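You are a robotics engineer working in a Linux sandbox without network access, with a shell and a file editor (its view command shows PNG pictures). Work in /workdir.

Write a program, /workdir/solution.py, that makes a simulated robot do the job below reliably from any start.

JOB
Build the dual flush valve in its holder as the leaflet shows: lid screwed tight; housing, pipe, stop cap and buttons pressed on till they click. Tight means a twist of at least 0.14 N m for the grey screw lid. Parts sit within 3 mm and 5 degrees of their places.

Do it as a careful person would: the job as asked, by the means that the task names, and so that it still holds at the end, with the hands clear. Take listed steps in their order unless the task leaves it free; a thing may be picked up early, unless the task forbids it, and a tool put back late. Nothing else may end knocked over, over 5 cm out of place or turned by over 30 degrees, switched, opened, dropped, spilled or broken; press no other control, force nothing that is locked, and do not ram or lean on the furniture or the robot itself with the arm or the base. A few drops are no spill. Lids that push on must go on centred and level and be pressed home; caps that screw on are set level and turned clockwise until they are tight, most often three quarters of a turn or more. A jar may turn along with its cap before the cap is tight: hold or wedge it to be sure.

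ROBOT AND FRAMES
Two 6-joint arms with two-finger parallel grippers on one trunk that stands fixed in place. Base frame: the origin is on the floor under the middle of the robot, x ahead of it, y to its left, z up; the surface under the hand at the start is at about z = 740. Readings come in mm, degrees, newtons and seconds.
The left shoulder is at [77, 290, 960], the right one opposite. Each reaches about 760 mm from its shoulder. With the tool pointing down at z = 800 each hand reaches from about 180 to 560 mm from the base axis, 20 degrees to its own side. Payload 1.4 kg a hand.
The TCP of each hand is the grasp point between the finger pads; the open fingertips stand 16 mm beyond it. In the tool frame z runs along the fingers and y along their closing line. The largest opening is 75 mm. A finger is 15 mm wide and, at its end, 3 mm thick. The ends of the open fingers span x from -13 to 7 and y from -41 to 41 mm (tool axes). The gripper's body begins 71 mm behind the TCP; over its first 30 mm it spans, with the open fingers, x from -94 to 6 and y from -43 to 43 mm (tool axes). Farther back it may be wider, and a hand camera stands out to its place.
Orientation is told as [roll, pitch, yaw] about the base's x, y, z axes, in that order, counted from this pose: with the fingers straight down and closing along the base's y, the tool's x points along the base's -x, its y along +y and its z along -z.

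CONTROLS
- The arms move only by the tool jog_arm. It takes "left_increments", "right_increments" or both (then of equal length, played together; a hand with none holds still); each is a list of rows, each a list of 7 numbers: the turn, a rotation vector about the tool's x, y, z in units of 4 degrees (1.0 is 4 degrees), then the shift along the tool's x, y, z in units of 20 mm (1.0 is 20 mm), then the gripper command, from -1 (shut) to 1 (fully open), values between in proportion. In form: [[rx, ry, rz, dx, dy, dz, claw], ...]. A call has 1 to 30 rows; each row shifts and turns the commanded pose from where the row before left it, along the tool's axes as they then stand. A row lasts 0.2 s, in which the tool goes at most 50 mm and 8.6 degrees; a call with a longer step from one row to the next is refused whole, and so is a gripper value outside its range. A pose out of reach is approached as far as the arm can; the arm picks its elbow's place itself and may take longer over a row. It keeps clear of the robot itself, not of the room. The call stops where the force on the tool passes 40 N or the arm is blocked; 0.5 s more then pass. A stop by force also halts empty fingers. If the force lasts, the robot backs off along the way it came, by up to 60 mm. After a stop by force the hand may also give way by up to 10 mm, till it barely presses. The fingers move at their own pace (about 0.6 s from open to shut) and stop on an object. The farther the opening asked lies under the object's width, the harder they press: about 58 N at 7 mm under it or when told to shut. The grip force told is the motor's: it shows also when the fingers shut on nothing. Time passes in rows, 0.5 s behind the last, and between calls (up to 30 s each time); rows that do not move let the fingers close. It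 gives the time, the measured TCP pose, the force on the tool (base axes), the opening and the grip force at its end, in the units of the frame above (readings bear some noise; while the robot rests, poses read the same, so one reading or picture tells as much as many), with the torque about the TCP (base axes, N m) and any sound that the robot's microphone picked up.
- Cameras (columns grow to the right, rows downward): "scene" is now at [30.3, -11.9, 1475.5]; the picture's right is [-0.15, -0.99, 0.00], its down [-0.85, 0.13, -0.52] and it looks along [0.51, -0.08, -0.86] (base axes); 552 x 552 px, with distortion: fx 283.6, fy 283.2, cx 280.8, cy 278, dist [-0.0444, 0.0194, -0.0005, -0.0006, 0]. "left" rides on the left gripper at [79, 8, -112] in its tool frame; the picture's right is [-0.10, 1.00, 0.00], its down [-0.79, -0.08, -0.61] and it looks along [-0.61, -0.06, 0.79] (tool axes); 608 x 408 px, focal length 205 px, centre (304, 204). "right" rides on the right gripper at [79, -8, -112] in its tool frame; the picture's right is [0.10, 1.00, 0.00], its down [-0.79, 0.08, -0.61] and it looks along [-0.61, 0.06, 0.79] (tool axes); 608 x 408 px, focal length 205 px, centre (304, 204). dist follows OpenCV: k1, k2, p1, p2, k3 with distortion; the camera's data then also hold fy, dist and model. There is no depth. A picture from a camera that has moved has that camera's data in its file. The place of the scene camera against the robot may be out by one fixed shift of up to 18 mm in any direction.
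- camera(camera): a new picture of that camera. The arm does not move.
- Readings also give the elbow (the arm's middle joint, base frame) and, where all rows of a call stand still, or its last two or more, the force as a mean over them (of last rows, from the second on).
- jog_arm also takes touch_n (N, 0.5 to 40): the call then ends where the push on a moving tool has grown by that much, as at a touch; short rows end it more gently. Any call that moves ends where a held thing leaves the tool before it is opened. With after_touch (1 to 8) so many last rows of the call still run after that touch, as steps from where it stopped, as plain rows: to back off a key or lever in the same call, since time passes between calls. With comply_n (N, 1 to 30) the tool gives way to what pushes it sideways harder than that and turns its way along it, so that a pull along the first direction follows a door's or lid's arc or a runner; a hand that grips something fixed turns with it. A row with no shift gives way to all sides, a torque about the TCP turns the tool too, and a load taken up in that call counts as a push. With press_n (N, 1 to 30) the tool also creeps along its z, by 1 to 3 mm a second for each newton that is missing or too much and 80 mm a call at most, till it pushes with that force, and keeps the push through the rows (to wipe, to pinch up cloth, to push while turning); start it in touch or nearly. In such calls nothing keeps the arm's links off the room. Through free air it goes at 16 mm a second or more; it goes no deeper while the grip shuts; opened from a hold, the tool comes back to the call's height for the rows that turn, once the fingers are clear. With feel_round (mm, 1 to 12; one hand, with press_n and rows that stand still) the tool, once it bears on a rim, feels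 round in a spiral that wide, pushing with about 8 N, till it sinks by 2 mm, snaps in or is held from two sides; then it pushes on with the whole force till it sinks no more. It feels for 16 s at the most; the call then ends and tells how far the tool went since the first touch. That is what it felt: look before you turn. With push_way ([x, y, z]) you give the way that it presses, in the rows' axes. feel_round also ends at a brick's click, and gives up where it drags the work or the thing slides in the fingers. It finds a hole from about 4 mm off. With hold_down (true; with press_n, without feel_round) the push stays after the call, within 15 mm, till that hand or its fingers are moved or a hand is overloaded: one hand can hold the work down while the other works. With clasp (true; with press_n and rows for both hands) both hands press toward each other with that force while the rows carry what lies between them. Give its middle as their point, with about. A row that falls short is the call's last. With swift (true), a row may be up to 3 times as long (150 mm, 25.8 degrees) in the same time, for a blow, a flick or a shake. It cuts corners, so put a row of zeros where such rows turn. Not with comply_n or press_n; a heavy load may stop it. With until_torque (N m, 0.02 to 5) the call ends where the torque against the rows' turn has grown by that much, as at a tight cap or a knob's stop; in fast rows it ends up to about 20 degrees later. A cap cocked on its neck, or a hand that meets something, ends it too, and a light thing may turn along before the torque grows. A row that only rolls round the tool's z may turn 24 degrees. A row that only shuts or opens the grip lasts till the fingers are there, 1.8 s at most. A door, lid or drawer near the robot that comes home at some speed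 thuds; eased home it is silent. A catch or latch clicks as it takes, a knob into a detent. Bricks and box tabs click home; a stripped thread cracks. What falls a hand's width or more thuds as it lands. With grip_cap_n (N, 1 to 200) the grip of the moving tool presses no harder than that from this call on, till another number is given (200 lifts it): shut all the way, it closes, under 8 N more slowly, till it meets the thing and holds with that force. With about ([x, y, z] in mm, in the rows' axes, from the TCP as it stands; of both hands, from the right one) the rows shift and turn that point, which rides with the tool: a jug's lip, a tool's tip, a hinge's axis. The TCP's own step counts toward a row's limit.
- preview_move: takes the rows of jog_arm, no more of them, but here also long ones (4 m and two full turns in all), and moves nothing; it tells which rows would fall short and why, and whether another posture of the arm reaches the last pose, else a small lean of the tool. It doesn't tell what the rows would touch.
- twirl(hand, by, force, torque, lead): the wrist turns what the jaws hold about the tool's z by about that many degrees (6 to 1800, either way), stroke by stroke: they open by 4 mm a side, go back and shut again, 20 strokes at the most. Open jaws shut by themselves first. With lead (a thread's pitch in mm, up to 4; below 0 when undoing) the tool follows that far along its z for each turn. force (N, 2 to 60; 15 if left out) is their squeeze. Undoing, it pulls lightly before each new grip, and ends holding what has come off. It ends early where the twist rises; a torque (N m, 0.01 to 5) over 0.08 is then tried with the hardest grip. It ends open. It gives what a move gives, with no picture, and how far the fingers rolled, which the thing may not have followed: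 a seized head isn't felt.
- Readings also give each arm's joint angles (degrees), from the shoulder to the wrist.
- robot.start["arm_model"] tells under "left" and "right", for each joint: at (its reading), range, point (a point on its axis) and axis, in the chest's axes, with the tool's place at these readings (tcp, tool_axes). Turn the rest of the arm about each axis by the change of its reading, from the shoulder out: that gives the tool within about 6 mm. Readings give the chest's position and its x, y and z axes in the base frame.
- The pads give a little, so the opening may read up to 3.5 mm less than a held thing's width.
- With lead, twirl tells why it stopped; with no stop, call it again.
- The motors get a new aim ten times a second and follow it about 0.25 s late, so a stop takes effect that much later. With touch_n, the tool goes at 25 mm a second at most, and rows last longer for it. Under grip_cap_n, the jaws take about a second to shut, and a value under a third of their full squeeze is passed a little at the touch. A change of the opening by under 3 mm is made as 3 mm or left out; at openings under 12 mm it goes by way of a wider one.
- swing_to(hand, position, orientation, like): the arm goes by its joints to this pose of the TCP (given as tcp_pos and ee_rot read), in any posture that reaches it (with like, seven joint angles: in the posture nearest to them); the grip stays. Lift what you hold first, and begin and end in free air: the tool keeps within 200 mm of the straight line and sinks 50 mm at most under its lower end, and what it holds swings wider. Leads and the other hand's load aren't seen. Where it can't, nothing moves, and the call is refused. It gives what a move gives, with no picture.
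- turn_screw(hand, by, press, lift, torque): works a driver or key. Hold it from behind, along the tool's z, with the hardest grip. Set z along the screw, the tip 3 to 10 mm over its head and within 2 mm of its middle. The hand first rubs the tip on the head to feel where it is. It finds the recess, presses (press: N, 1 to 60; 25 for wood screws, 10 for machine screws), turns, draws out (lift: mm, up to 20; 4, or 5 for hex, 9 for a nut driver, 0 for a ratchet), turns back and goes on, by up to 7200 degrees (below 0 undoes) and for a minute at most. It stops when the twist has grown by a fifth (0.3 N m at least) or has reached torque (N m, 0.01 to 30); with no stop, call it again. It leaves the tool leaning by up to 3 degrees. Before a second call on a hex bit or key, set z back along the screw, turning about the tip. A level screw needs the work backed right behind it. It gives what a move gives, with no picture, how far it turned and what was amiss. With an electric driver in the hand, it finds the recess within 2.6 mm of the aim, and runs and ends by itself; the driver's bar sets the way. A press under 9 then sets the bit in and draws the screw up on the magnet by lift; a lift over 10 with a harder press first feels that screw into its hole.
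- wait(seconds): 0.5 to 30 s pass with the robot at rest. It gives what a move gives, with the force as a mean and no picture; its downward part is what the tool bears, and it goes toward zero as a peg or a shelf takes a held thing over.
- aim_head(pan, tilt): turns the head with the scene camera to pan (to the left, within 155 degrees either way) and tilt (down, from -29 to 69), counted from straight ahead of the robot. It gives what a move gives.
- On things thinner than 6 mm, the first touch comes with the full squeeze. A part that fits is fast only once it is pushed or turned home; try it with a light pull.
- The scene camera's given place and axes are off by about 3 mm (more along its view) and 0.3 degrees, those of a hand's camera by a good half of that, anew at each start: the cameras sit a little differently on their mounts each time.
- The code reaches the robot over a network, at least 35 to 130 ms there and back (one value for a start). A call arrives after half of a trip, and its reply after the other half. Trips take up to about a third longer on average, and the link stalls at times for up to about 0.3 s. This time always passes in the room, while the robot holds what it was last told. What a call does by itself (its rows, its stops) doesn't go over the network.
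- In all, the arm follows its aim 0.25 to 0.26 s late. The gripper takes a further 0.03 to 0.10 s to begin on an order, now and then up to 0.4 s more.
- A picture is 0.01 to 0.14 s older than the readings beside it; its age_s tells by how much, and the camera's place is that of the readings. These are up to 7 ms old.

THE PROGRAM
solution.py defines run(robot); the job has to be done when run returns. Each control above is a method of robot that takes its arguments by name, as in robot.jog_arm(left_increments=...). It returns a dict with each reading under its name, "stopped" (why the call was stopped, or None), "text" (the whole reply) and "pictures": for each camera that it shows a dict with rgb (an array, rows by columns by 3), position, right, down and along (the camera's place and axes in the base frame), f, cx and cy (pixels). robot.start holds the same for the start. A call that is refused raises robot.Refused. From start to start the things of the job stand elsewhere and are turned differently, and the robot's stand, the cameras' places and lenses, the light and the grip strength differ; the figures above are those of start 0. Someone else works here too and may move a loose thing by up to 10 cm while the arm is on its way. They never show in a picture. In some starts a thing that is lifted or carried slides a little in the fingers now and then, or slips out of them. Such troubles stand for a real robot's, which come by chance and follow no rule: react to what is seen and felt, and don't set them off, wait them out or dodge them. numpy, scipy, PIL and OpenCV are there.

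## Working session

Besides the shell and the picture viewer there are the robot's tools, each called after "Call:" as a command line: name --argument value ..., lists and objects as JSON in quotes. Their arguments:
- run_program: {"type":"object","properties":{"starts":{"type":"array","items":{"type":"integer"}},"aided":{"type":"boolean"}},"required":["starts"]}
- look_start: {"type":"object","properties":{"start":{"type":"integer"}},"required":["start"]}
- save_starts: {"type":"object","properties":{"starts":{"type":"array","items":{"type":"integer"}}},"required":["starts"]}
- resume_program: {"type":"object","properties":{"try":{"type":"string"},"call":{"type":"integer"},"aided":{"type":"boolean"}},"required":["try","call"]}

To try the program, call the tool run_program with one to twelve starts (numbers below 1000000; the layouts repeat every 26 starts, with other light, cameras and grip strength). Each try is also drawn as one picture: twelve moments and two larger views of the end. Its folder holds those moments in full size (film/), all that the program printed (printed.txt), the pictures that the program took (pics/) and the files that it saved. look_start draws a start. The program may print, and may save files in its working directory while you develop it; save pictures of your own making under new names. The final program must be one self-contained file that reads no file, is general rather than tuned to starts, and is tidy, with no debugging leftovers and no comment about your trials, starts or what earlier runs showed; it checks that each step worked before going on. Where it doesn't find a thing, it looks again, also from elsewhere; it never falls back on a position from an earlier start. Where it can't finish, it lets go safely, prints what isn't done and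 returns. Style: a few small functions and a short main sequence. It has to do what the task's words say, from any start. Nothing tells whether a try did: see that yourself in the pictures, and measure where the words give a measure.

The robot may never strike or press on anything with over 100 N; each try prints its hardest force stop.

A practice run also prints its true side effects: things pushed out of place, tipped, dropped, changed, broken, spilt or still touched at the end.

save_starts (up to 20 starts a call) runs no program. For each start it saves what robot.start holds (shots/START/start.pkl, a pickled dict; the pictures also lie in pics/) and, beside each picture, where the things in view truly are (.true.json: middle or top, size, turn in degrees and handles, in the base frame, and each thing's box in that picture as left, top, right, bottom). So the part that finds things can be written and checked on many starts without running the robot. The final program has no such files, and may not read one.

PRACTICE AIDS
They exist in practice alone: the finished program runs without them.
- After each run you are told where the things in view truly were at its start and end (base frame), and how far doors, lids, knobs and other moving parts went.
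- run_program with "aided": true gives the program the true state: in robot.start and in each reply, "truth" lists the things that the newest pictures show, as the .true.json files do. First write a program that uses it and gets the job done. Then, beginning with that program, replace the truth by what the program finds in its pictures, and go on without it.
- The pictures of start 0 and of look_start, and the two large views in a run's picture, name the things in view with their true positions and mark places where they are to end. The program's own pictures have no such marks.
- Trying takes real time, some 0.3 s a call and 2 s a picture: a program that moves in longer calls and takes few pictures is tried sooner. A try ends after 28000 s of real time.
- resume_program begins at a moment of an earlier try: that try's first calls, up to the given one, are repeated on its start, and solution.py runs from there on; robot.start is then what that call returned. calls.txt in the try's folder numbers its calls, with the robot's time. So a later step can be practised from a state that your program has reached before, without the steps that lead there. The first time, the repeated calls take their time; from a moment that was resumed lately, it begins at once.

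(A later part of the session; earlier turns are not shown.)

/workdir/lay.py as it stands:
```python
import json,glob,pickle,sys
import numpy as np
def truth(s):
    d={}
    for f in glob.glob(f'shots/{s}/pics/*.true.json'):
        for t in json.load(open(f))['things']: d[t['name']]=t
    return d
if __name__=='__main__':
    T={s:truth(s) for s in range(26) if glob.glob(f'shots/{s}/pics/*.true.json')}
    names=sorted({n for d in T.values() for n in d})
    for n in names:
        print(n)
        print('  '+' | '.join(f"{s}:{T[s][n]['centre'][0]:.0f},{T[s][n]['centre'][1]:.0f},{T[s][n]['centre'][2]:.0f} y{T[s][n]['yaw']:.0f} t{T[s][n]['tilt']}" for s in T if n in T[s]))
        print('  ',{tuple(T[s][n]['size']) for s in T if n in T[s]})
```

View /workdir/v/m0.png

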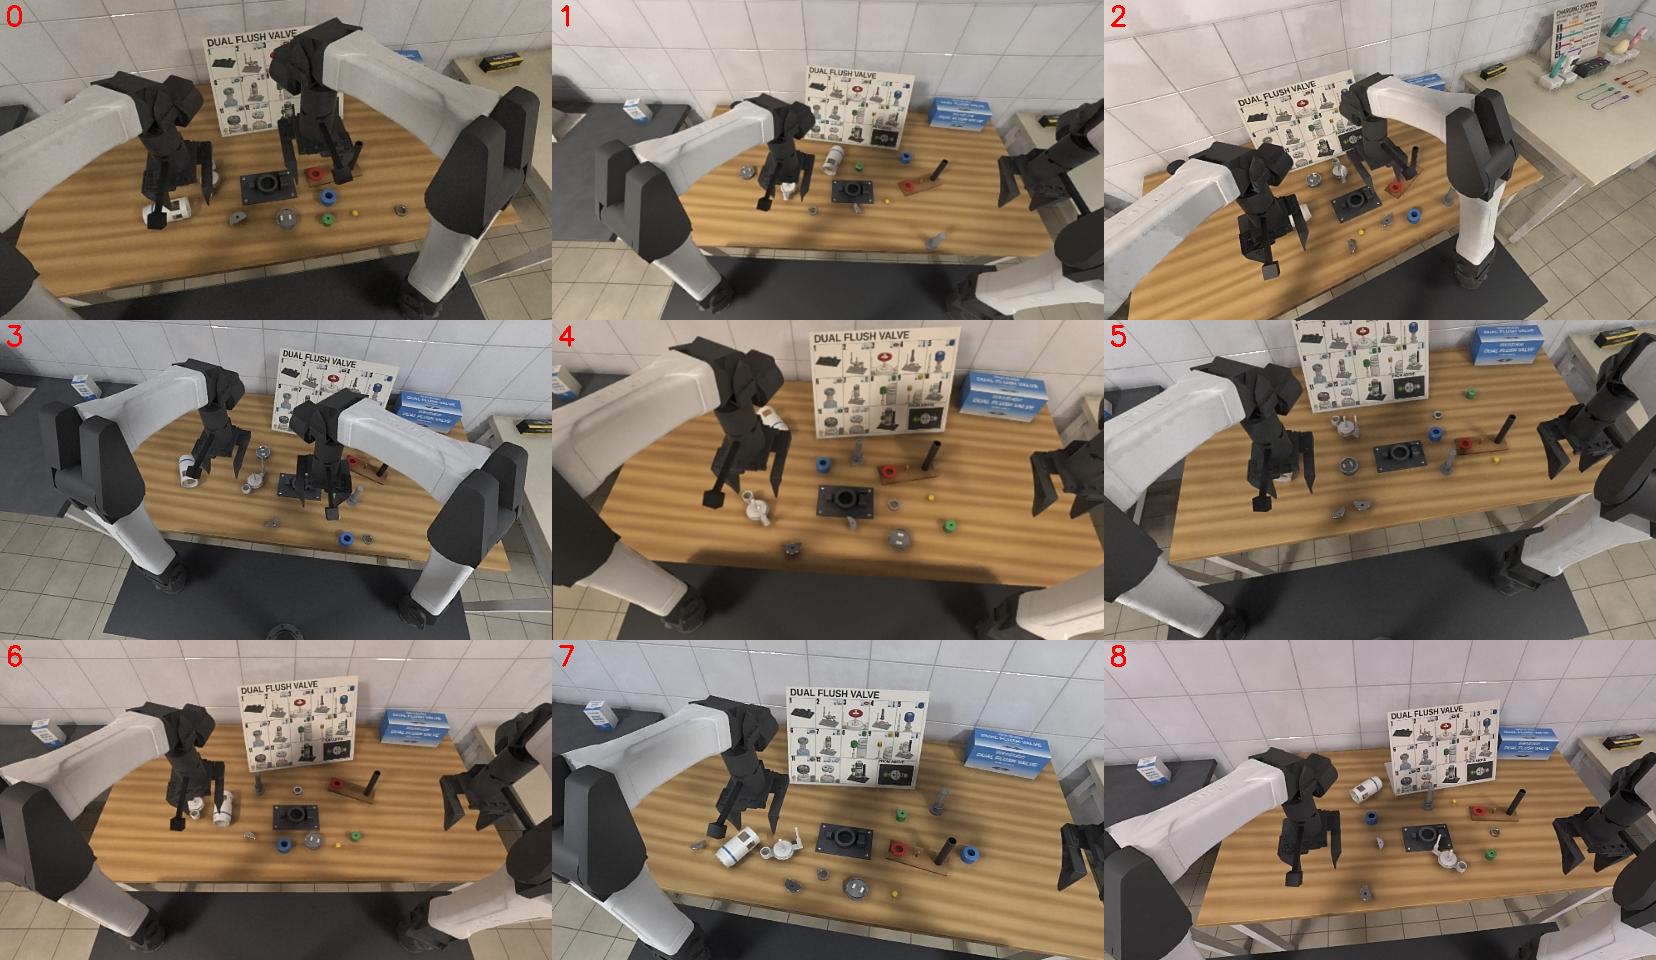

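View /workdir/v/m1.png

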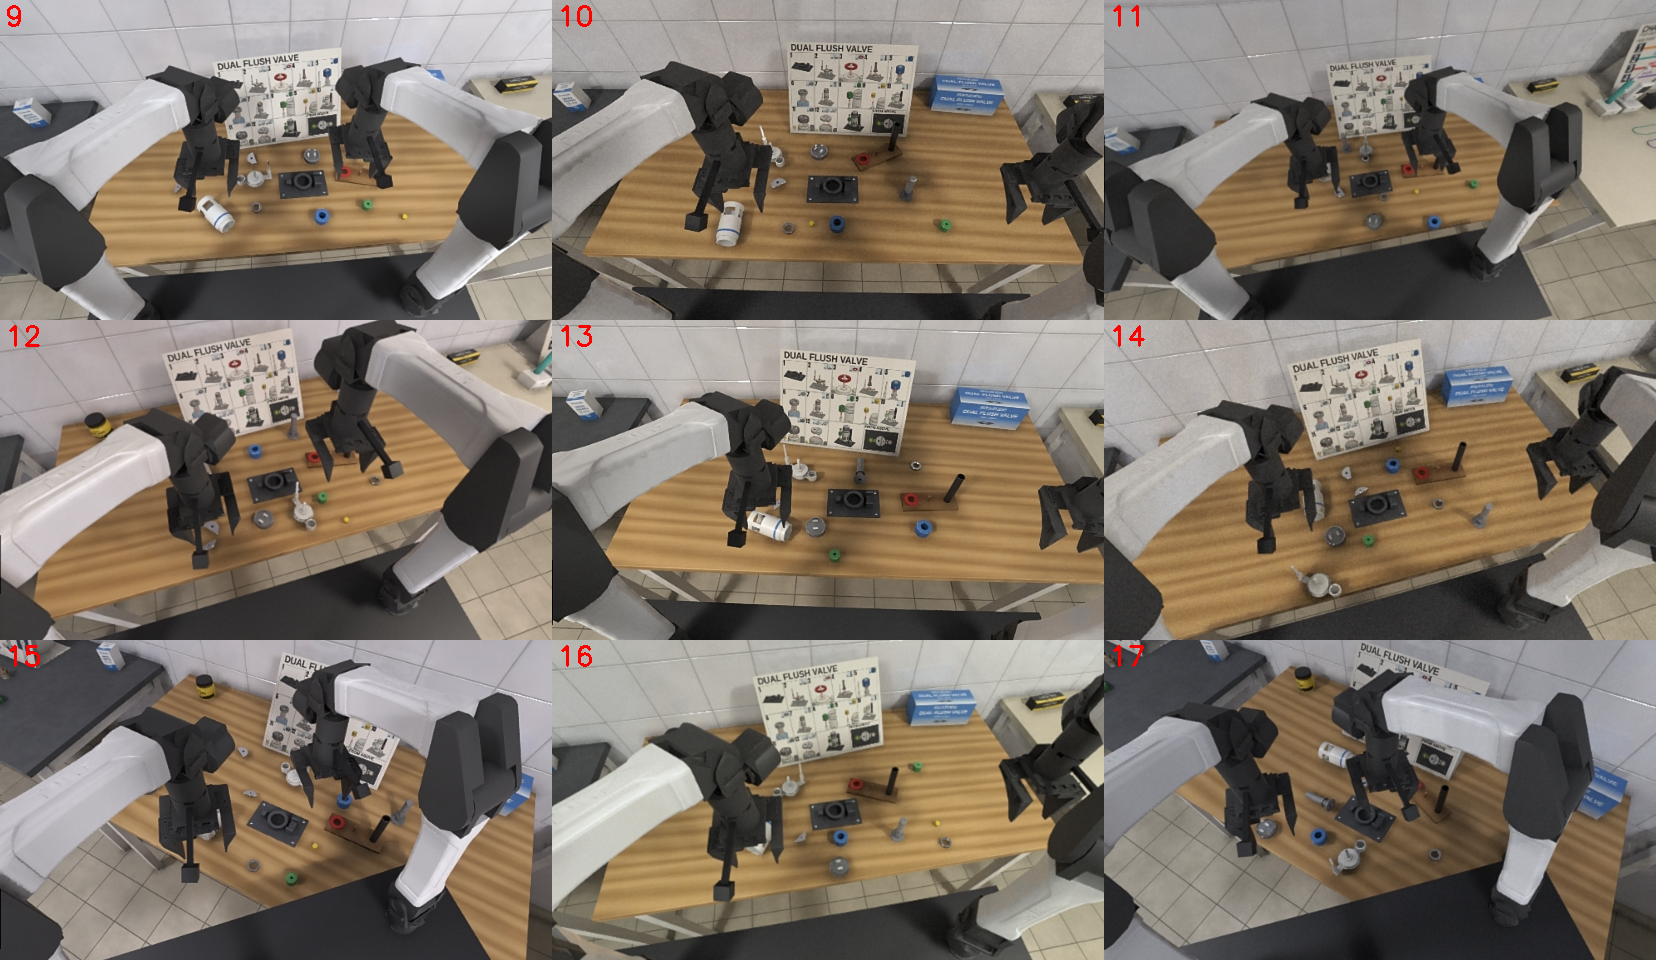

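```bash
cd /workdir; cat > solution.py <<'E'
import numpy as np, pickle, time
from scipy.spatial.transform import Rotation as Rot
R0=np.diag([-1.,1,-1])
def rot(rpy): return Rot.from_euler('xyz',rpy,degrees=True).as_matrix()@R0
def rpy(R): return Rot.from_matrix(R@R0).as_euler('xyz',degrees=True).tolist()
def run(robot):
    log=[]
    def keep(tag,r):
        log.append((tag,r)); print('##',tag); print(r['text'] if len(log)<5 else (r['time'],r.get('right_tcp_pos'),r.get('right_ee_rot'),r['stopped'])); print(list(r.get('pictures',{}).keys())); return r
    keep('start',robot.start)
    print(dir(robot))
    Rz=Rot.from_euler('z',6,degrees=True).as_matrix()
    c=np.array([728,-52,740.]); bot=c+Rz@[-96,0,0]
    up=Rz@np.array([np.sin(np.radians(27)),0,np.cos(np.radians(27))]); n=Rz@np.array([-np.cos(np.radians(27)),0,np.sin(np.radians(27))]); side=Rz@[0,1,0]
    keep('l',robot.swing_to(hand='left',position=[250,420,1000],orientation=[0,0,20]))
    for u,pit in ((200,-50),(120,-40),(45,-30)):
        for s in (140,45,-50,-140):
            R=rot([0,pit,6])
            tgt=bot+up*u+side*s
            cam=tgt-R@(Rot.from_euler('y',-8,degrees=True).as_matrix()@[0,0,185])
            tcp=cam-R@[79,-8,-112]
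            d=(tcp+R[:,2]*16-bot)@n
            if d<35: tcp=tcp+n*(35-d)
            try:
                keep(f'sw {tcp}',robot.swing_to(hand='right',position=tcp.tolist(),orientation=rpy(R)))
                keep('pic',robot.camera(camera='right'))
            except robot.Refused as e: print('refused',e)
    keep('up',robot.swing_to(hand='right',position=[400,-200,1000],orientation=[0,0,0]))
    r=keep('jog',robot.jog_arm(right_increments=[[0,0,0,0,0,0,1]]*2))
    r=keep('jog',robot.jog_arm(right_increments=[[0,0,0,0,0,1,1]]*2))
    print(r['text'])
    r=keep('jog',robot.jog_arm(right_increments=[[0,0,0,0,0,0,1]]*2))
    r=keep('jog',robot.jog_arm(right_increments=[[0,0,0,0,0,0,1]]*2))
    for i in range(6): r=keep('jog',robot.jog_arm(right_increments=[[0,0,0,0.05,0,0,1]]*1))
    for i in range(6): r=keep('jog',robot.jog_arm(right_increments=[[0,0,0,-0.05,0,0,1]]*1))
    for i in range(6): r=keep('jog',robot.jog_arm(right_increments=[[0,0,0,0,0.05,0,1]]*1))
    for i in range(6): r=keep('jog',robot.jog_arm(right_increments=[[0,0,0,0,-0.05,0,1]]*1))
    print(robot.preview_move(right_increments=[[0,0,0,-30,0,0,1]]))
    pickle.dump(log,open('log.pkl','wb'))
E
```

```text
(no output)
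```

Call:
run_program --starts '[9]' --aided true

```text
start 9: the program ran to its end; ended at 25 s after 43 calls; force stops 0; side effects: none; picture: runs/004_start9/film.png
truly, at the start (base frame, mm): valve seat middle [470.0, 61.0, 798.0], turned 96.0 degrees; red seal washer middle [475.0, -246.0, 758.0], turned -103.0 degrees; grey lift tube middle [558.0, -291.0, 788.0], turned 32.0 degrees; blue float middle [319.0, -143.0, 755.0], turned 156.0 degrees; steel ring weight middle [372.0, 59.0, 744.0], turned 80.0 degrees; green float middle [346.0, -294.0, 754.0], turned 113.0 degrees; white valve housing middle [349.0, 182.0, 768.0], turned -138.0 degrees; black overflow pipe middle [449.0, -356.0, 808.0], turned -103.0 degrees; yellow stop cap middle [300.0, -405.0, 747.0], turned -31.0 degrees; grey screw lid middle [554.0, -147.0, 751.0], turned 87.0 degrees; large flush button middle [558.0, 71.0, 748.0], turned -77.0 degrees; small flush button middle [463.0, 318.0, 748.0], turned 57.0 degrees; peg board middle [462.0, -303.0, 757.0], turned -103.0 degrees; valve leaflet middle [728.0, -52.0, 873.0], turned -84.0 degrees
truly, at the end (base frame, mm): valve seat middle [470.0, 61.0, 798.0], turned 96.0 degrees; red seal washer middle [475.0, -246.0, 758.0], turned -103.0 degrees; grey lift tube middle [558.0, -291.0, 788.0], turned 32.0 degrees; blue float middle [319.0, -143.0, 755.0], turned 156.0 degrees; steel ring weight middle [372.0, 59.0, 744.0], turned 80.0 degrees; green float middle [346.0, -294.0, 754.0], turned 113.0 degrees; white valve housing middle [349.0, 182.0, 768.0], turned -138.0 degrees; black overflow pipe middle [449.0, -356.0, 808.0], turned -103.0 degrees; yellow stop cap middle [300.0, -405.0, 747.0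], turned -31.0 degrees; grey screw lid middle [554.0, -147.0, 751.0], turned 87.0 degrees; large flush button middle [558.0, 71.0, 748.0], turned -77.0 degrees; small flush button middle [463.0, 318.0, 748.0], turned 57.0 degrees; peg board middle [462.0, -303.0, 757.0], turned -103.0 degrees; valve leaflet middle [728.0, -52.0, 873.0], turned -84.0 degrees
 jog
(24.8, [398.0, -197.1, 959.1], [0.5, 0.3, -0.1], None)
[]
{'stopped': None, 'text': 'right hand would fall short: row 1 (row 1: joint 4 at its end (1 is at the shoulder); short by 541.0 mm and 0.0 degrees; no clear posture reaches the last pose from here)', 'right hand would fall short': 'row 1 (row 1: joint 4 at its end (1 is at the shoulder); short by 541.0 mm and 0.0 degrees; no clear posture reaches the last pose from here)', 'truth': [{'name': 'valve seat', 'centre': [470.0, 61.0, 798.0], 'size': [116.0, 60.0, 116.0], 'yaw': 96.0, 'tilt': 0, 'foot_top_z': [740.0, 856.0]}, {'name': 'red seal washer', 'centre': [475.0, -246.0, 758.0], 'size': [43.0, 43.0, 4.0], 'yaw': -103.0, 'tilt': 0, 'foot_top_z': [756.0, 760.0]}, {'name': 'grey lift tube', 'centre': [558.0, -291.0, 788.0], 'size': [41.0, 41.0, 96.0], 'yaw': 32.0, 'tilt': 0, 'foot_top_z': [740.0, 836.0]}, {'name': 'blue float', 'centre': [319.0, -143.0, 755.0], 'size': [43.0, 43.0, 30.0], 'yaw': 156.0, 'tilt': 0, 'foot_top_z': [740.0, 770.0]}, {'name': 'steel ring weight', 'centre': [372.0, 59.0, 744.0], 'size': [33.0, 33.0, 9.0], 'yaw': 80.0, 'tilt': 0, 'foot_top_z': [740.0, 749.0]}, {'name': 'green float', 'centre': [346.0, -294.0, 754.0], 'size': [29.0, 29.0, 28.0], 'yaw': 113.0, 'tilt': 0, 'foot_top_z': [740.0, 768.0]}, {'name': 'white valve housing', 'centre': [349.0, 182.0, 768.0], 'size': [57.0, 57.0, 114.0], 'yaw': -138.0, 'tilt': 90, 'foot_top_z':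 [740.0, 797.0]}, {'name': 'black overflow pipe', 'centre': [449.0, -356.0, 808.0], 'size': [21.0, 21.0, 120.0], 'yaw': -103.0, 'tilt': 0, 'foot_top_z': [748.0, 868.0]}, {'name': 'yellow stop cap', 'centre': [300.0, -405.0, 747.0], 'size': [16.0, 16.0, 14.0], 'yaw': -31.0, 'tilt': 0, 'foot_top_z': [740.0, 754.0]}, {'name': 'grey screw lid', 'centre': [554.0, -147.0, 751.0], 'size': [58.0, 58.0, 23.0], 'yaw': 87.0, 'tilt': 0, 'foot_top_z': [740.0, 763.0]}, {'name': 'large flush button', 'centre': [558.0, 71.0, 748.0], 'size': [27.0, 48.0, 16.0], 'yaw': -77.0, 'tilt': 0, 'foot_top_z': [740.0, 756.0]}, {'name': 'small flush button', 'centre': [463.0, 318.0, 748.0], 'size': [18.0, 47.0, 16.0], 'yaw': 57.0, 'tilt': 0, 'foot_top_z': [740.0, 756.0]}, {'name': 'peg board', 'centre': [462.0, -303.0, 757.0], 'size': [170.0, 64.0, 34.0], 'yaw': -103.0, 'tilt': 0, 'foot_top_z': [740.0, 774.0]}, {'name': 'valve leaflet', 'centre': [728.0, -52.0, 873.0], 'size': [420.0, 193.0, 265.0], 'yaw': -84.0, 'tilt': 0, 'foot_top_z': [740.0, 1005.0]}], 'pictures': {}}
```

```bash
cd /workdir; ls runs/004_start9 runs/004_start9/pics runs/004_start9/film; cut -c1-260 runs/004_start9/printed.txt | grep -v '^\[\]' | sed -n '18,200p' | head -190; head -20 runs/004_start9/calls.txt | cut -c1-200
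```

```text
runs/004_start9:
calls.txt
film
film.png
log.pkl
pics
printed.txt
solution.py

runs/004_start9/film:
00_0s.png
01_0s.png
02_6s.png
03_6s.png
04_11s.png
05_11s.png
06_17s.png
07_17s.png
08_22s.png
09_22s.png
10_25s.png
11_25s.png

runs/004_start9/pics:
000_left.json
000_left.png
000_right.json
000_right.png
000_scene.json
000_scene.png
right_elbow: [142.9, -275.1, 1215.9]
chest position: [-0.1, 0.1, 960.1]
chest axes: [[1.0, -0.0002, 0.0], [0.0002, 1.0, 0.0], [0.0, 0.0, 1.0]]
head pan, tilt: [-4.7, 59.5]
['scene', 'right', 'left']
['Refused', '__class__', '__copy__', '__deepcopy__', '__delattr__', '__dict__', '__dir__', '__doc__', '__eq__', '__firstlineno__', '__format__', '__ge__', '__getattr__', '__getattribute__', '__getstate__', '__gt__', '__hash__', '__init__', '__init_subclass__',
## l
time: 1.4
left_tcp_pos: [253.5, 422.2, 998.9]
left_ee_rot: [1.0, 0.0, 21.6]
left_wrist_force: [4.4, 1.4, 2.5]
left_torque: [0.09, -0.01, 0.08]
left_finger_gap: 75.0
left_gripper_force: 0.1
left_joint angles: [-30.0, -0.1, 0.0, 100.4, 79.5, 91.0, -8.4]
left_elbow: [76.8, 309.8, 1224.2]
right_tcp_pos: [338.6, -199.7, 966.8]
right_ee_rot: [0.7, 0.4, 0.3]
right_wrist_force: [0.5, -0.1, -0.5]
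right_torque: [-0.01, 0.02, 0.02]
right_finger_gap: 75.0
right_gripper_force: 0.1
right_joint angles: [16.9, 14.6, 0.0, 91.2, 74.4, 89.2, 16.6]
right_elbow: [142.9, -275.1, 1215.9]
chest position: [-0.1, 0.1, 960.1]
chest axes: [[1.0, 0.0001, 0.0], [-0.0001, 1.0, 0.0], [0.0, 0.0, 1.0]]
head pan, tilt: [-4.7, 59.5]
refused it found no way there; nothing moved
refused it found no way there; nothing moved
refused it found no way there; nothing moved
refused it found no way there; nothing moved
refused it found no way there; nothing moved
refused it found no way there; nothing moved
refused it found no way there; nothing moved
refused it found no way there; nothing moved
refused it found no way there; nothing moved
refused it found no way there; nothing moved
refused it found no way there; nothing moved
refused it found no way there; nothing moved
## up
time: 3.0
left_tcp_pos: [252.8, 422.9, 998.8]
left_ee_rot: [0.8, 0.1, 20.5]
left_wrist_force: [5.2, 1.8, 2.3]
left_torque: [0.07, -0.03, 0.09]
left_finger_gap: 75.0
left_gripper_force: 0.2
left_joint angles: [-30.1, -0.1, 0.0, 100.4, 79.6, 90.8, -9.6]
left_elbow: [76.8, 309.8, 1224.2]
right_tcp_pos: [401.7, -195.7, 1001.2]
right_ee_rot: [1.1, -1.6, -0.2]
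right_wrist_force: [-8.5, -1.2, -5.1]
right_torque: [0.05, -0.08, -0.08]
right_finger_gap: 75.0
right_gripper_force: 0.1
right_joint angles: [14.8, 28.2, 0.0, 64.2, 85.9, 89.3, 15.0]
right_elbow: [199.9, -263.1, 1193.0]
chest position: [-0.1, 0.1, 960.1]
chest axes: [[1.0, 0.0, 0.0], [0.0, 1.0, 0.0], [0.0, 0.0, 1.0]]
head pan, tilt: [-4.7, 59.5]
## jog
time: 3.9
left_tcp_pos: [252.8, 422.9, 998.7]
left_ee_rot: [0.8, 0.1, 20.5]
left_wrist_force: [3.8, 2.1, 2.9]
left_mean force: [4.11, 1.66, 2.16]
left_torque: [0.06, 0.01, 0.09]
left_finger_gap: 75.0
left_gripper_force: 0.1
left_joint angles: [-30.1, -0.1, 0.0, 100.4, 79.6, 90.8, -9.6]
left_elbow: [76.8, 309.8, 1224.2]
right_tcp_pos: [396.7, -197.3, 1002.4]
right_ee_rot: [0.8, -0.4, -0.1]
right_wrist_force: [-9.2, -1.4, -5.7]
right_mean force: [-9.5, -1.38, -4.5]
right_torque: [0.06, -0.06, -0.05]
right_finger_gap: 75.0
right_gripper_force: 0.0
right_joint angles: [14.8, 28.2, 0.0, 64.0, 87.2, 89.3, 14.9]
right_elbow: [199.9, -263.1, 1193.0]
right joints allow a turn about the tool's z of: [100.0, -140.0]
chest position: [-0.1, 0.1, 960.1]
chest axes: [[1.0, 0.0, 0.0], [0.0, 1.0, 0.0], [0.0, 0.0, 1.0]]
head pan, tilt: [-4.7, 59.5]
## jog
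(4.9, [396.6, -197.5, 964.8], [0.5, 0.7, -0.1], None)
time: 4.9
left_tcp_pos: [252.7, 422.9, 998.7]
left_ee_rot: [0.8, 0.1, 20.5]
left_wrist_force: [4.3, 1.6, 1.5]
left_torque: [0.1, 0.0, 0.04]
left_finger_gap: 75.0
left_gripper_force: 0.0
left_joint angles: [-30.1, -0.1, 0.0, 100.4, 79.6, 90.8, -9.6]
left_elbow: [76.8, 309.8, 1224.2]
right_tcp_pos: [396.6, -197.5, 964.8]
right_ee_rot: [0.5, 0.7, -0.1]
right_wrist_force: [3.2, 1.4, 2.7]
right_torque: [0.09, 0.05, 0.0]
right_finger_gap: 75.0
right_gripper_force: 0.0
right_joint angles: [14.8, 28.1, 0.0, 73.0, 79.4, 89.4, 14.9]
right_elbow: [199.9, -263.1, 1193.0]
right joints allow a turn about the tool's z of: [100.0, -140.0]
chest position: [-0.1, 0.1, 960.1]
chest axes: [[1.0, 0.0, 0.0], [0.0, 1.0, 0.0], [0.0, 0.0, 1.0]]
head pan, tilt: [-4.7, 59.5]
## jog
(5.8, [400.2, -196.1, 963.3], [0.7, -0.2, -0.1], None)
## jog
(6.8, [400.1, -196.1, 963.3], [0.7, -0.2, -0.1], None)
## jog
(7.5, [400.1, -196.1, 963.2], [0.7, -0.1, -0.1], None)
## jog
(8.3, [398.2, -196.6, 961.3], [0.6, 0.3, 0.0], None)
## jog
(9.0, [397.3, -196.9, 959.8], [0.5, 0.5, -0.1], None)
## jog
(9.8, [396.6, -197.3, 958.5], [0.5, 0.7, -0.1], None)
## jog
(10.5, [395.7, -197.3, 957.7], [0.4, 0.8, -0.1], None)
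## jog
(11.3, [394.7, -197.7, 956.5], [0.4, 1.1, -0.1], None)
## jog
(12.0, [394.3, -197.6, 955.5], [0.3, 1.2, 0.0], None)
## jog
(12.8, [394.3, -197.7, 955.5], [0.3, 1.2, -0.1], None)
## jog
(13.5, [394.3, -197.9, 955.5], [0.3, 1.2, -0.1], None)
## jog
(14.3, [394.4, -198.0, 955.5], [0.3, 1.2, -0.1], None)
## jog
(15.0, [394.4, -197.9, 955.6], [0.3, 1.2, -0.1], None)
## jog
(15.8, [395.6, -197.8, 956.8], [0.4, 0.9, -0.1], None)
## jog
(16.5, [395.7, -197.8, 956.9], [0.4, 0.9, -0.1], None)
## jog
(17.3, [397.0, -197.0, 958.3], [0.5, 0.6, 0.0], None)
## jog
(18.0, [397.0, -196.3, 958.2], [0.5, 0.5, 0.0], None)
## jog
(18.8, [396.9, -196.0, 958.2], [0.5, 0.5, 0.1], None)
## jog
(19.5, [396.9, -195.7, 958.4], [0.5, 0.5, 0.1], None)
## jog
(20.3, [397.1, -195.5, 958.8], [0.5, 0.5, 0.1], None)
## jog
(21.0, [397.2, -195.5, 958.8], [0.5, 0.4, 0.1], None)
## jog
(21.8, [397.3, -195.6, 958.8], [0.5, 0.4, 0.1], None)
## jog
(22.5, [397.5, -196.1, 958.6], [0.5, 0.4, 0.1], None)
## jog
(23.2, [397.8, -196.6, 959.1], [0.5, 0.4, 0.0], None)
## jog
(24.0, [397.9, -196.8, 959.1], [0.5, 0.4, -0.1], None)
## jog
(24.8, [398.0, -197.1, 959.1], [0.5, 0.3, -0.1], None)
{'stopped': None, 'text': 'right hand would fall short: row 1 (row 1: joint 4 at its end (1 is at the shoulder); short by 541.0 mm and 0.0 degrees; no clear posture reaches the last pose from here)', 'right hand would fall short': 'row 1 (row 1: joint 4 at its
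1 1.4 s swing_to
2 3.0 s swing_to
3 3.9 s jog_arm
4 4.9 s jog_arm
5 5.8 s jog_arm
6 6.8 s jog_arm
7 7.5 s jog_arm
8 8.3 s jog_arm
9 9.0 s jog_arm
10 9.8 s jog_arm
11 10.5 s jog_arm
12 11.3 s jog_arm
13 12.0 s jog_arm
14 12.8 s jog_arm
15 13.5 s jog_arm
16 14.3 s jog_arm
17 15.0 s jog_arm
18 15.8 s jog_arm
19 16.5 s jog_arm
20 17.3 s jog_arm
```

View /workdir/runs/004_start9/film.png

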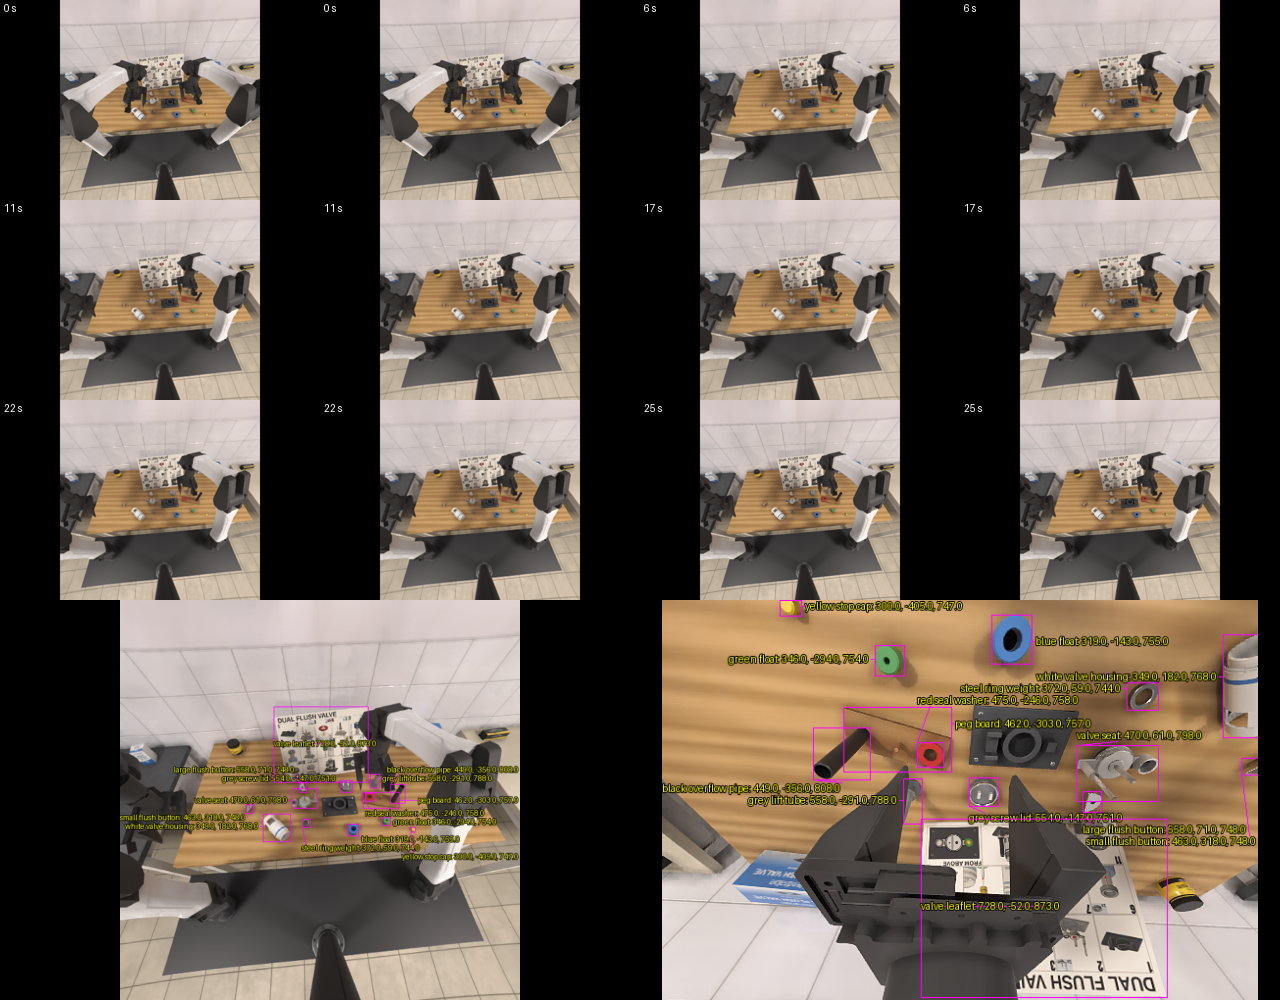

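```bash
cd /workdir; mkdir -p dev; cat > dev/kin.py <<'E'
import numpy as np, pickle
from scipy.spatial.transform import Rotation as Rot
s=pickle.load(open('shots/0/start.pkl','rb'))
for h in ('left','right'):
    m=s['arm_model'][h]
    # express at zero configuration
    P=np.array(m['point']);A=np.array(m['axis']);q=np.radians(m['at']);tcp=np.array(m['tcp']);R=np.array(m['tool_axes']).T
    q0=np.radians([0,0,0,90,90,90,0])
    for i in range(7):
        if i==2: continue
        M=Rot.from_rotvec(A[i]*(q0[i]-q[i])).as_matrix(); p=P[i].copy()
        P[i+1:]=(P[i+1:]-p)@M.T+p; A[i+1:]=A[i+1:]@M.T; tcp=M@(tcp-p)+p; R=M@R
    np.set_printoptions(suppress=True,precision=2)
    print(h);print(P);print(A);print(tcp);print(R)
E
python3 dev/kin.py
```

```text
left
[[ 60.   300.   -40.9 ]
 [ 79.96 299.97   0.  ]
 [ 79.96 299.97   0.  ]
 [ 80.   299.96 264.02]
 [325.06 299.97 323.99]
 [364.53 300.06 250.02]
 [325.07 299.98 214.69]]
[[ 0.  0. -1.]
 [ 0.  1.  0.]
 [ 0.  0.  0.]
 [ 0.  1.  0.]
 [ 0.  1.  0.]
 [ 1. -0. -0.]
 [ 0.  0.  1.]]
[281.04 300.01  83.7 ]
[[-1.  0. -0.]
 [ 0.  1. -0.]
 [ 0. -0. -1.]]
right
[[  60.   -300.    -40.9 ]
 [  80.03 -299.98   -0.  ]
 [  80.03 -299.98   -0.  ]
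 [  80.03 -299.96  263.97]
 [ 324.95 -299.95  323.97]
 [ 364.42 -299.99  249.99]
 [ 324.99 -299.92  214.67]]
[[ 0.  0.  1.]
 [-0.  1.  0.]
 [ 0.  0.  0.]
 [-0.  1.  0.]
 [-0.  1. -0.]
 [-1. -0. -0.]
 [ 0.  0. -1.]]
[ 280.98 -299.93   83.74]
[[-1. -0.  0.]
 [-0.  1.  0.]
 [-0.  0. -1.]]
```

```bash
cd /workdir; cat > dev/base.py <<'E'
import numpy as np, pickle, time
from scipy.spatial.transform import Rotation as Rot
R0=np.diag([-1.,1,-1])
def rot(rpy): return Rot.from_euler('xyz',rpy,degrees=True).as_matrix()@R0
def rpy(R): return Rot.from_matrix(R@R0).as_euler('xyz',degrees=True)
def rv(v): return Rot.from_rotvec(np.radians(v)).as_matrix()
def Rz(a): return rv([0,0,a])
def Ry(a): return rv([0,a,0])
def Rx(a): return rv([a,0,0])
SIDE={'left':1,'right':-1}
def ik(hand,p,R):
    w=np.asarray(p)-R@[44,0,166.3]-[60,300*SIDE[hand],960]
    a=np.degrees(np.arctan2(w[1],w[0]))
    pitch,lean,roll=Rot.from_matrix(Rz(-a)@R@R0).as_euler('YXZ',degrees=True)
    r=np.hypot(w[0],w[1])-20+74*np.sin(np.radians(pitch)); z=w[2]+74*np.cos(np.radians(pitch))
    d=np.hypot(r,z); L1,L2=264,252.2
    if d>L1+L2-0.01: return None
    e=np.degrees(np.arccos((d*d-L1*L1-L2*L2)/(2*L1*L2)))
    q2=np.degrees(np.arctan2(r,z)-np.arccos((d*d+L1*L1-L2*L2)/(2*L1*d)))
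    q4=e+13.76
    s=SIDE[hand]
    return np.array([-s*a,q2,q4,pitch+180-q2-q4,90+s*lean,s*roll])
LO=np.array([-148,-88,15,-88,2,-118]);HI=np.array([173,118,175,88,178,118])
def margin(hand,p,R):
    q=ik(hand,p,R)
    return -99 if q is None else float(min((q-LO).min(),(HI-q).min()))
class X:
    def __init__(s,robot):
        s.r=robot; s.last=robot.start; s.log=[('start',robot.start)]; s.claw={'left':1,'right':1}
    def pose(s,h): return np.array(s.last[h+'_tcp_pos']),rot(s.last[h+'_ee_rot'])
    def jog(s,h,rows,**kw):
        s.last=s.r.jog_arm(**{h+'_increments':[[float(x) for x in r] for r in rows]},**kw); s.log.append(('jog',s.last))
        if s.last['stopped']: print('STOP',s.last['stopped'])
        return s.last
    def rows(s,h,p,R,step=40,astep=7):
        p0,Ra=s.pose(h)
        w=Rot.from_matrix(Ra.T@R).as_rotvec(degrees=True); d=np.asarray(p)-p0
        n=int(max(1,np.ceil(np.linalg.norm(d)/step),np.ceil(np.linalg.norm(w)/astep)))
        return [[*(w/n/4),*((Ra@rv(w*i/n)).T@d/n/20),s.claw[h]] for i in range(n)]
    def move(s,h,p,R,fix=1,**kw):
        for k in range(1+fix):
            rows=s.rows(h,p,R)
            for i in range(0,len(rows),29): s.jog(h,rows[i:i+29]+[[0]*6+[s.claw[h]]],**kw)
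        a,b=s.pose(h); print('move',h,np.round(p),'err',np.round(a-p,1),np.round(Rot.from_matrix(b@R.T).as_rotvec(degrees=True),1),'margin',round(margin(h,p,R)))
    def pic(s,c,tag='pic'):
        r=s.r.camera(camera=c); s.log.append((tag,{**s.last,**r})); return r
    def save(s): pickle.dump(s.log,open('log.pkl','wb'))
E
cat > dev/e2.py <<'E'
def run(robot):
    x=X(robot)
    for h in SIDE: print(ik(h,*x.pose(h)),x.last[h+'_joint angles'])
    Z=Rz(6)
    c=np.array([728,-52,740.]); bot=c+Z@[-96,0,0]
    up=Z@np.array([np.sin(np.radians(27)),0,np.cos(np.radians(27))]); n=Z@np.array([-np.cos(np.radians(27)),0,np.sin(np.radians(27))]); side=Z@[0,1,0]
    x.move('left',[250,420,1000],rot([0,0,20]),0)
    x.move('right',[450,-200,1000],rot([0,-40,10]),0)
    for u,pit,ss in ((215,-50,(-150,-75,0,75,150)),(130,-45,(150,75,0,-75,-150)),(50,-35,(-150,-75,0,75,150))):
        for s in ss:
            R=rot([0,pit,10])
            tgt=bot+up*u+side*s
            cam=tgt-R@(Ry(-10)@[0,0,165])
            tcp=cam-R@[79,-8,-112]
            d=(tcp+R[:,2]*16-bot)@n
            if d<25: tcp=tcp+n*(25-d)
            if margin('right',tcp,R)<1: print('skip',u,s,tcp); continue
            x.move('right',tcp,R,0); x.pic('right')
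    x.move('right',[450,-200,1000],rot([0,-40,10]),0)
    x.save()
E
cat dev/base.py dev/e2.py > solution.py; python3 - <<'E'
import sys; sys.path.insert(0,'/workdir')
from solution import *
s=pickle.load(open('/workdir/shots/3/start.pkl','rb'))
for h in SIDE: print(ik(h,np.array(s[h+'_tcp_pos']),rot(s[h+'_ee_rot'])).round(1),s[h+'_joint angles'])
Z=Rz(6)
c=np.array([728,-52,740.]); bot=c+Z@[-96,0,0]
up=Z@np.array([np.sin(np.radians(27)),0,np.cos(np.radians(27))]); n=Z@np.array([-np.cos(np.radians(27)),0,np.sin(np.radians(27))]); side=Z@[0,1,0]
for u,pit,ss in ((215,-50,(-150,-75,0,75,150)),(130,-45,(150,75,0,-75,-150)),(50,-35,(-150,-75,0,75,150))):
        for s in ss:
            R=rot([0,pit,10])
            tgt=bot+up*u+side*s
            cam=tgt-R@(Ry(-10)@[0,0,165])
            tcp=cam-R@[79,-8,-112]
            d=(tcp+R[:,2]*16-bot)@n
            print(u,s,tcp.round(),cam.round(),round(d),margin('right',tcp,R))
E
```

```text
[15.5 12.4 93.7 73.7 90.3 15. ] [15.5, 12.4, 0.0, 93.8, 73.7, 90.3, 15.0]
[45.9 19.9 83.9 75.9 90.1 45.1] [46.0, 20.0, 0.0, 83.9, 75.9, 90.1, 45.1]
215 -150 [ 738. -194. 1003.] [ 605. -226. 1014.] 23 -99
215 -75 [ 730. -120. 1003.] [ 597. -151. 1014.] 23 -99
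215 0 [ 722.  -45. 1003.] [ 589.  -77. 1014.] 23 -99
215 75 [ 714.   30. 1003.] [ 581.   -2. 1014.] 23 -99
215 150 [ 706.  104. 1003.] [ 573.   73. 1014.] 23 -99
130 150 [674. 101. 927.] [542.  70. 950.] 18 -99
130 75 [682.  27. 927.] [550.  -5. 950.] 18 -99
130 0 [690. -48. 927.] [558. -79. 950.] 18 -99
130 -75 [ 698. -123.  927.] [ 566. -154.  950.] 18 -99
130 -150 [ 705. -197.  927.] [ 574. -229.  950.] 18 -99
50 -150 [ 681. -199.  855.] [ 556. -229.  901.] 7 -99
50 -75 [ 674. -124.  855.] [ 548. -155.  901.] 7 -99
50 0 [666. -50. 855.] [540. -80. 901.] 7 -99
50 75 [658.  25. 855.] [532.  -5. 901.] 7 -99
50 150 [650. 100. 855.] [525.  69. 901.] 7 -99
```

```bash
cd /workdir; python3 - <<'E'
import sys; sys.path.insert(0,'/workdir')
from solution import *
print('max radial from base axis; rows z; cols (pitch)')
for roll in (0,90,115):
  print('roll',roll, 'pitches 20,10,0,-10,-20,-30,-45,-60,-75,-90')
  for z in (750,780,820,860,900,940,980,1020,1060):
    out=[]
    for pit in (20,10,0,-10,-20,-30,-45,-60,-75,-90):
        R=Ry(pit)@Rz(roll)@R0
        ok=[]
        for r in range(100,800,5):
            # wrist in plane
            p=np.array([60+r,-300,z])+[0,(R@[44,0,166.3])[1],0]
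            if margin('right',p,R)>1: ok.append(np.hypot(r,p[1]+300))
        out.append(f'{ok[0]:3.0f}-{ok[-1]:3.0f}' if ok else '   -   ')
    print(z,' '.join(out))
from lay import truth
import collections
print('distance to nearest base axis / right / left')
for s in range(26):
    T=truth(s); o=[]
    for n,t in T.items():
        if n in('peg board','valve leaflet'): continue
        c=t['centre']; d=[np.hypot(c[0]-60,c[1]-y) for y in (-300,300)]
        if min(d)>520: o.append(f"{n.split()[0]}{n.split()[-1]}:{min(d):.0f}{'RL'[int(np.argmin(d))]}")
    print(s,o)
E
```

```text
max radial from base axis; rows z; cols (pitch)
roll 0 pitches 20,10,0,-10,-20,-30,-45,-60,-75,-90
750 100-405 100-450 100-490 105-530 145-575 190-615 250-670 330-715 470-745 590-745
780 100-395 100-445 100-485 100-530 130-570 180-615 250-670 295-720 445-750 580-755
820 100-380 100-435 100-480 100-520 100-565 100-610 225-670 295-720 400-755 555-765
860 100-360 100-415 100-470 100-510 100-555 100-600 135-660 275-715 330-755 525-770
900 100-325 100-390 100-450 100-500 100-540 100-585 115-655 185-710 320-750 475-775
940 100-270 100-350 100-420 100-480 100-525 100-570 100-640 165-700 270-745 350-775
980    -    100-280 100-375 100-450 100-505 100-550 100-625 135-690 205-740 325-770
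1020    -       -    150-295 105-405 100-475 100-525 100-600 125-670 180-725 235-765
1060    -       -       -    190-320 125-435 100-495 100-575 125-650 150-710 215-755
roll 90 pitches 20,10,0,-10,-20,-30,-45,-60,-75,-90
750 109-442 109-492 114-537 156-577 200-617 234-656 274-701 388-736 507-746 602-731
780 109-437 109-487 109-532 142-572 185-617 229-656 283-706 363-741 492-751 592-741
820 109-417 109-477 109-527 109-567 137-612 205-651 278-706 323-741 462-761 582-756
860 109-392 109-457 109-512 109-557 109-602 123-642 254-701 323-741 417-766 562-766
900 109-353 109-427 109-497 109-547 109-592 109-632 166-691 298-741 348-766 527-771
940 109-283 109-388 109-467 109-527 109-577 109-622 147-681 210-731 338-766 482-776
980    -    166-303 123-422 109-502 109-557 109-602 128-666 190-721 293-761 373-776
1020    -       -    200-343 142-462 118-532 109-582 128-651 161-711 224-751 333-771
1060    -       -       -    215-392 152-492 118-552 128-627 152-691 200-741 239-766
roll 115 pitches 20,10,0,-10,-20,-30,-45,-60,-75,-90
750 108-462 108-512 131-551 175-596 214-636 248-671 293-716 407-741 517-746 601-721
780 108-452 108-507 112-551 160-591 204-631 248-671 293-716 387-746 507-751 596-736
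820 108-432 108-492 108-541 108-586 170-626 229-666 298-716 347-751 482-761 586-751
860 108-402 108-472 108-531 108-576 108-621 141-661 278-716 332-751 447-771 571-761
900 108-362 108-447 108-512 108-566 108-611 122-651 184-711 322-751 387-771 546-771
940 136-283 108-397 108-487 108-546 108-596 108-641 165-701 273-746 347-771 507-771
980    -    194-313 141-442 117-522 108-576 108-621 141-686 209-736 322-766 442-776
1020    -       -    219-362 155-482 126-551 112-601 141-671 184-726 233-761 342-771
1060    -       -       -    224-417 160-517 126-576 141-651 160-711 214-751 303-766
distance to nearest base axis / right / left
0 ['smallbutton:525L']
1 ['bluefloat:549R', 'greenfloat:541R', 'whitehousing:586L', 'largebutton:560L']
2 ['valveseat:556R', 'greenfloat:555R', 'greylid:602R']
3 ['redwasher:527R', 'greylid:537L', 'largebutton:549L']
4 ['greytube:556R', 'whitehousing:592L']
5 ['valveseat:638L', 'steelweight:582R', 'greenfloat:670R']
6 ['redwasher:532R', 'greytube:549L', 'steelweight:556R', 'largebutton:598L']
7 ['greytube:552R', 'greenfloat:531R']
8 ['redwasher:532R', 'greytube:579R', 'bluefloat:598R', 'whitehousing:718R', 'blackpipe:552R', 'yellowcap:582R']
9 ['largebutton:548L']
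10 ['valveseat:568L', 'redwasher:583R', 'blackpipe:607R', 'greylid:634L']
11 ['valveseat:586R', 'greytube:637L', 'smallbutton:547L']
12 ['greytube:629R', 'bluefloat:605R', 'whitehousing:571L']
13 ['valveseat:570L', 'greytube:606R', 'steelweight:591R', 'yellowcap:550R']
14 ['bluefloat:533R', 'yellowcap:595R', 'largebutton:594R']
15 ['greylid:618L', 'largebutton:689R', 'smallbutton:528R']
16 ['valveseat:610L', 'redwasher:545R', 'greenfloat:591R', 'largebutton:648L']
17 ['whitehousing:658R', 'largebutton:524R']
18 ['redwasher:574R', 'blackpipe:538R', 'greylid:631R']
19 []
20 ['greytube:558R', 'greenfloat:537R', 'greylid:593L']
21 ['redwasher:582R', 'greytube:534R', 'blackpipe:618R', 'greylid:602R', 'largebutton:622L']
22 ['valveseat:571L', 'bluefloat:604R', 'greenfloat:593R', 'whitehousing:528L']
23 ['bluefloat:607R', 'greylid:610L', 'largebutton:672L']
24 ['redwasher:530R', 'greytube:591R', 'whitehousing:521L', 'blackpipe:520R', 'largebutton:633R']
25 ['greytube:534R']/workdir/solution.py:18: RuntimeWarning: invalid value encountered in arccos
  e=np.degrees(np.arccos((d*d-L1*L1-L2*L2)/(2*L1*L2)))
/workdir/solution.py:19: RuntimeWarning: invalid value encountered in arccos
  q2=np.degrees(np.arctan2(r,z)-np.arccos((d*d+L1*L1-L2*L2)/(2*L1*d)))
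```

```bash
cd /workdir; cat > dev/e2.py <<'E'
def plan():
    Z=Rz(6)
    c=np.array([728,-52,740.]); bot=c+Z@[-96,0,0]
    up=Z@np.array([np.sin(np.radians(27)),0,np.cos(np.radians(27))]); n=Z@np.array([-np.cos(np.radians(27)),0,np.sin(np.radians(27))]); side=Z@[0,1,0]
    out={'left':[],'right':[]}
    for h,ss in (('right',(-160,-80,0)),('left',(160,80))):
      for k,(u,pit) in enumerate(((215,-62),(130,-58),(50,-50))):
        for s in ss[::(1,-1)[k%2]]:
            tgt=bot+up*u+side*s
            R=rot([0,pit,12 if h=='right' else -12])
            for dist in range(140,300,5):
                cam=tgt-R@(Ry(-8)@[0,0,dist])
                tcp=cam-R@[79,8*SIDE[h],-112]
                d=(tcp+R[:,2]*16-bot)@n
                if d>30 and margin(h,tcp,R)>3: out[h].append((tcp,R)); print(h,u,s,dist,tcp.round(),cam.round()); break
    return out
def run(robot):
    x=X(robot); P=plan()
    for h in ('right','left'):
        o='left' if h=='right' else 'right'
        x.move(o,[250,420*SIDE[o],1000],rot([0,0,20*SIDE[o]]),0)
        x.move(h,[500,200*SIDE[h],1020],rot([0,-45,0]),0)
        for p,R in P[h]:
            x.move(h,p,R,0); x.pic(h)
        x.move(h,[500,200*SIDE[h],1020],rot([0,-45,0]),0)
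    x.save()
E
cat dev/base.py dev/e2.py > solution.py; python3 -c "
from solution import *
plan()"
```

```text
right 215 -160 160 [ 731. -206. 1003.] [ 599. -242.  986.]
right 215 -80 160 [ 722. -127. 1003.] [ 591. -163.  986.]
right 215 0 180 [ 695.  -51. 1010.] [564. -87. 993.]
right 130 0 165 [676. -51. 931.] [544. -87. 923.]
right 130 -80 165 [ 684. -130.  931.] [ 552. -167.  923.]
right 130 -160 165 [ 693. -210.  931.] [ 561. -246.  923.]
right 50 -160 175 [ 659. -213.  866.] [ 527. -250.  877.]
right 50 -80 175 [ 650. -134.  866.] [ 518. -170.  877.]
right 50 0 175 [642. -54. 866.] [510. -91. 877.]
left 215 160 160 [ 697.  102. 1003.] [566. 139. 986.]
left 215 80 185 [ 683.   28. 1012.] [551.  64. 995.]
left 130 80 165 [668.  19. 931.] [535.  55. 923.]
left 130 160 165 [659.  98. 931.] [527. 135. 923.]
left 50 160 175 [625.  94. 866.] [493. 130. 877.]
left 50 80 175 [634.  15. 866.] [502.  51. 877.]
```

```bash
cd /workdir; sed -i 's/(50,-50)/(75,-45)/' dev/e2.py; cat dev/base.py dev/e2.py > solution.py; python3 -c "
from solution import *
plan()" | tail -4
```

```text
left 130 80 165 [668.  19. 931.] [535.  55. 923.]
left 130 160 165 [659.  98. 931.] [527. 135. 923.]
left 75 160 180 [639.  95. 892.] [509. 131. 915.]
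left 75 80 185 [644.  16. 895.] [514.  52. 918.]
```

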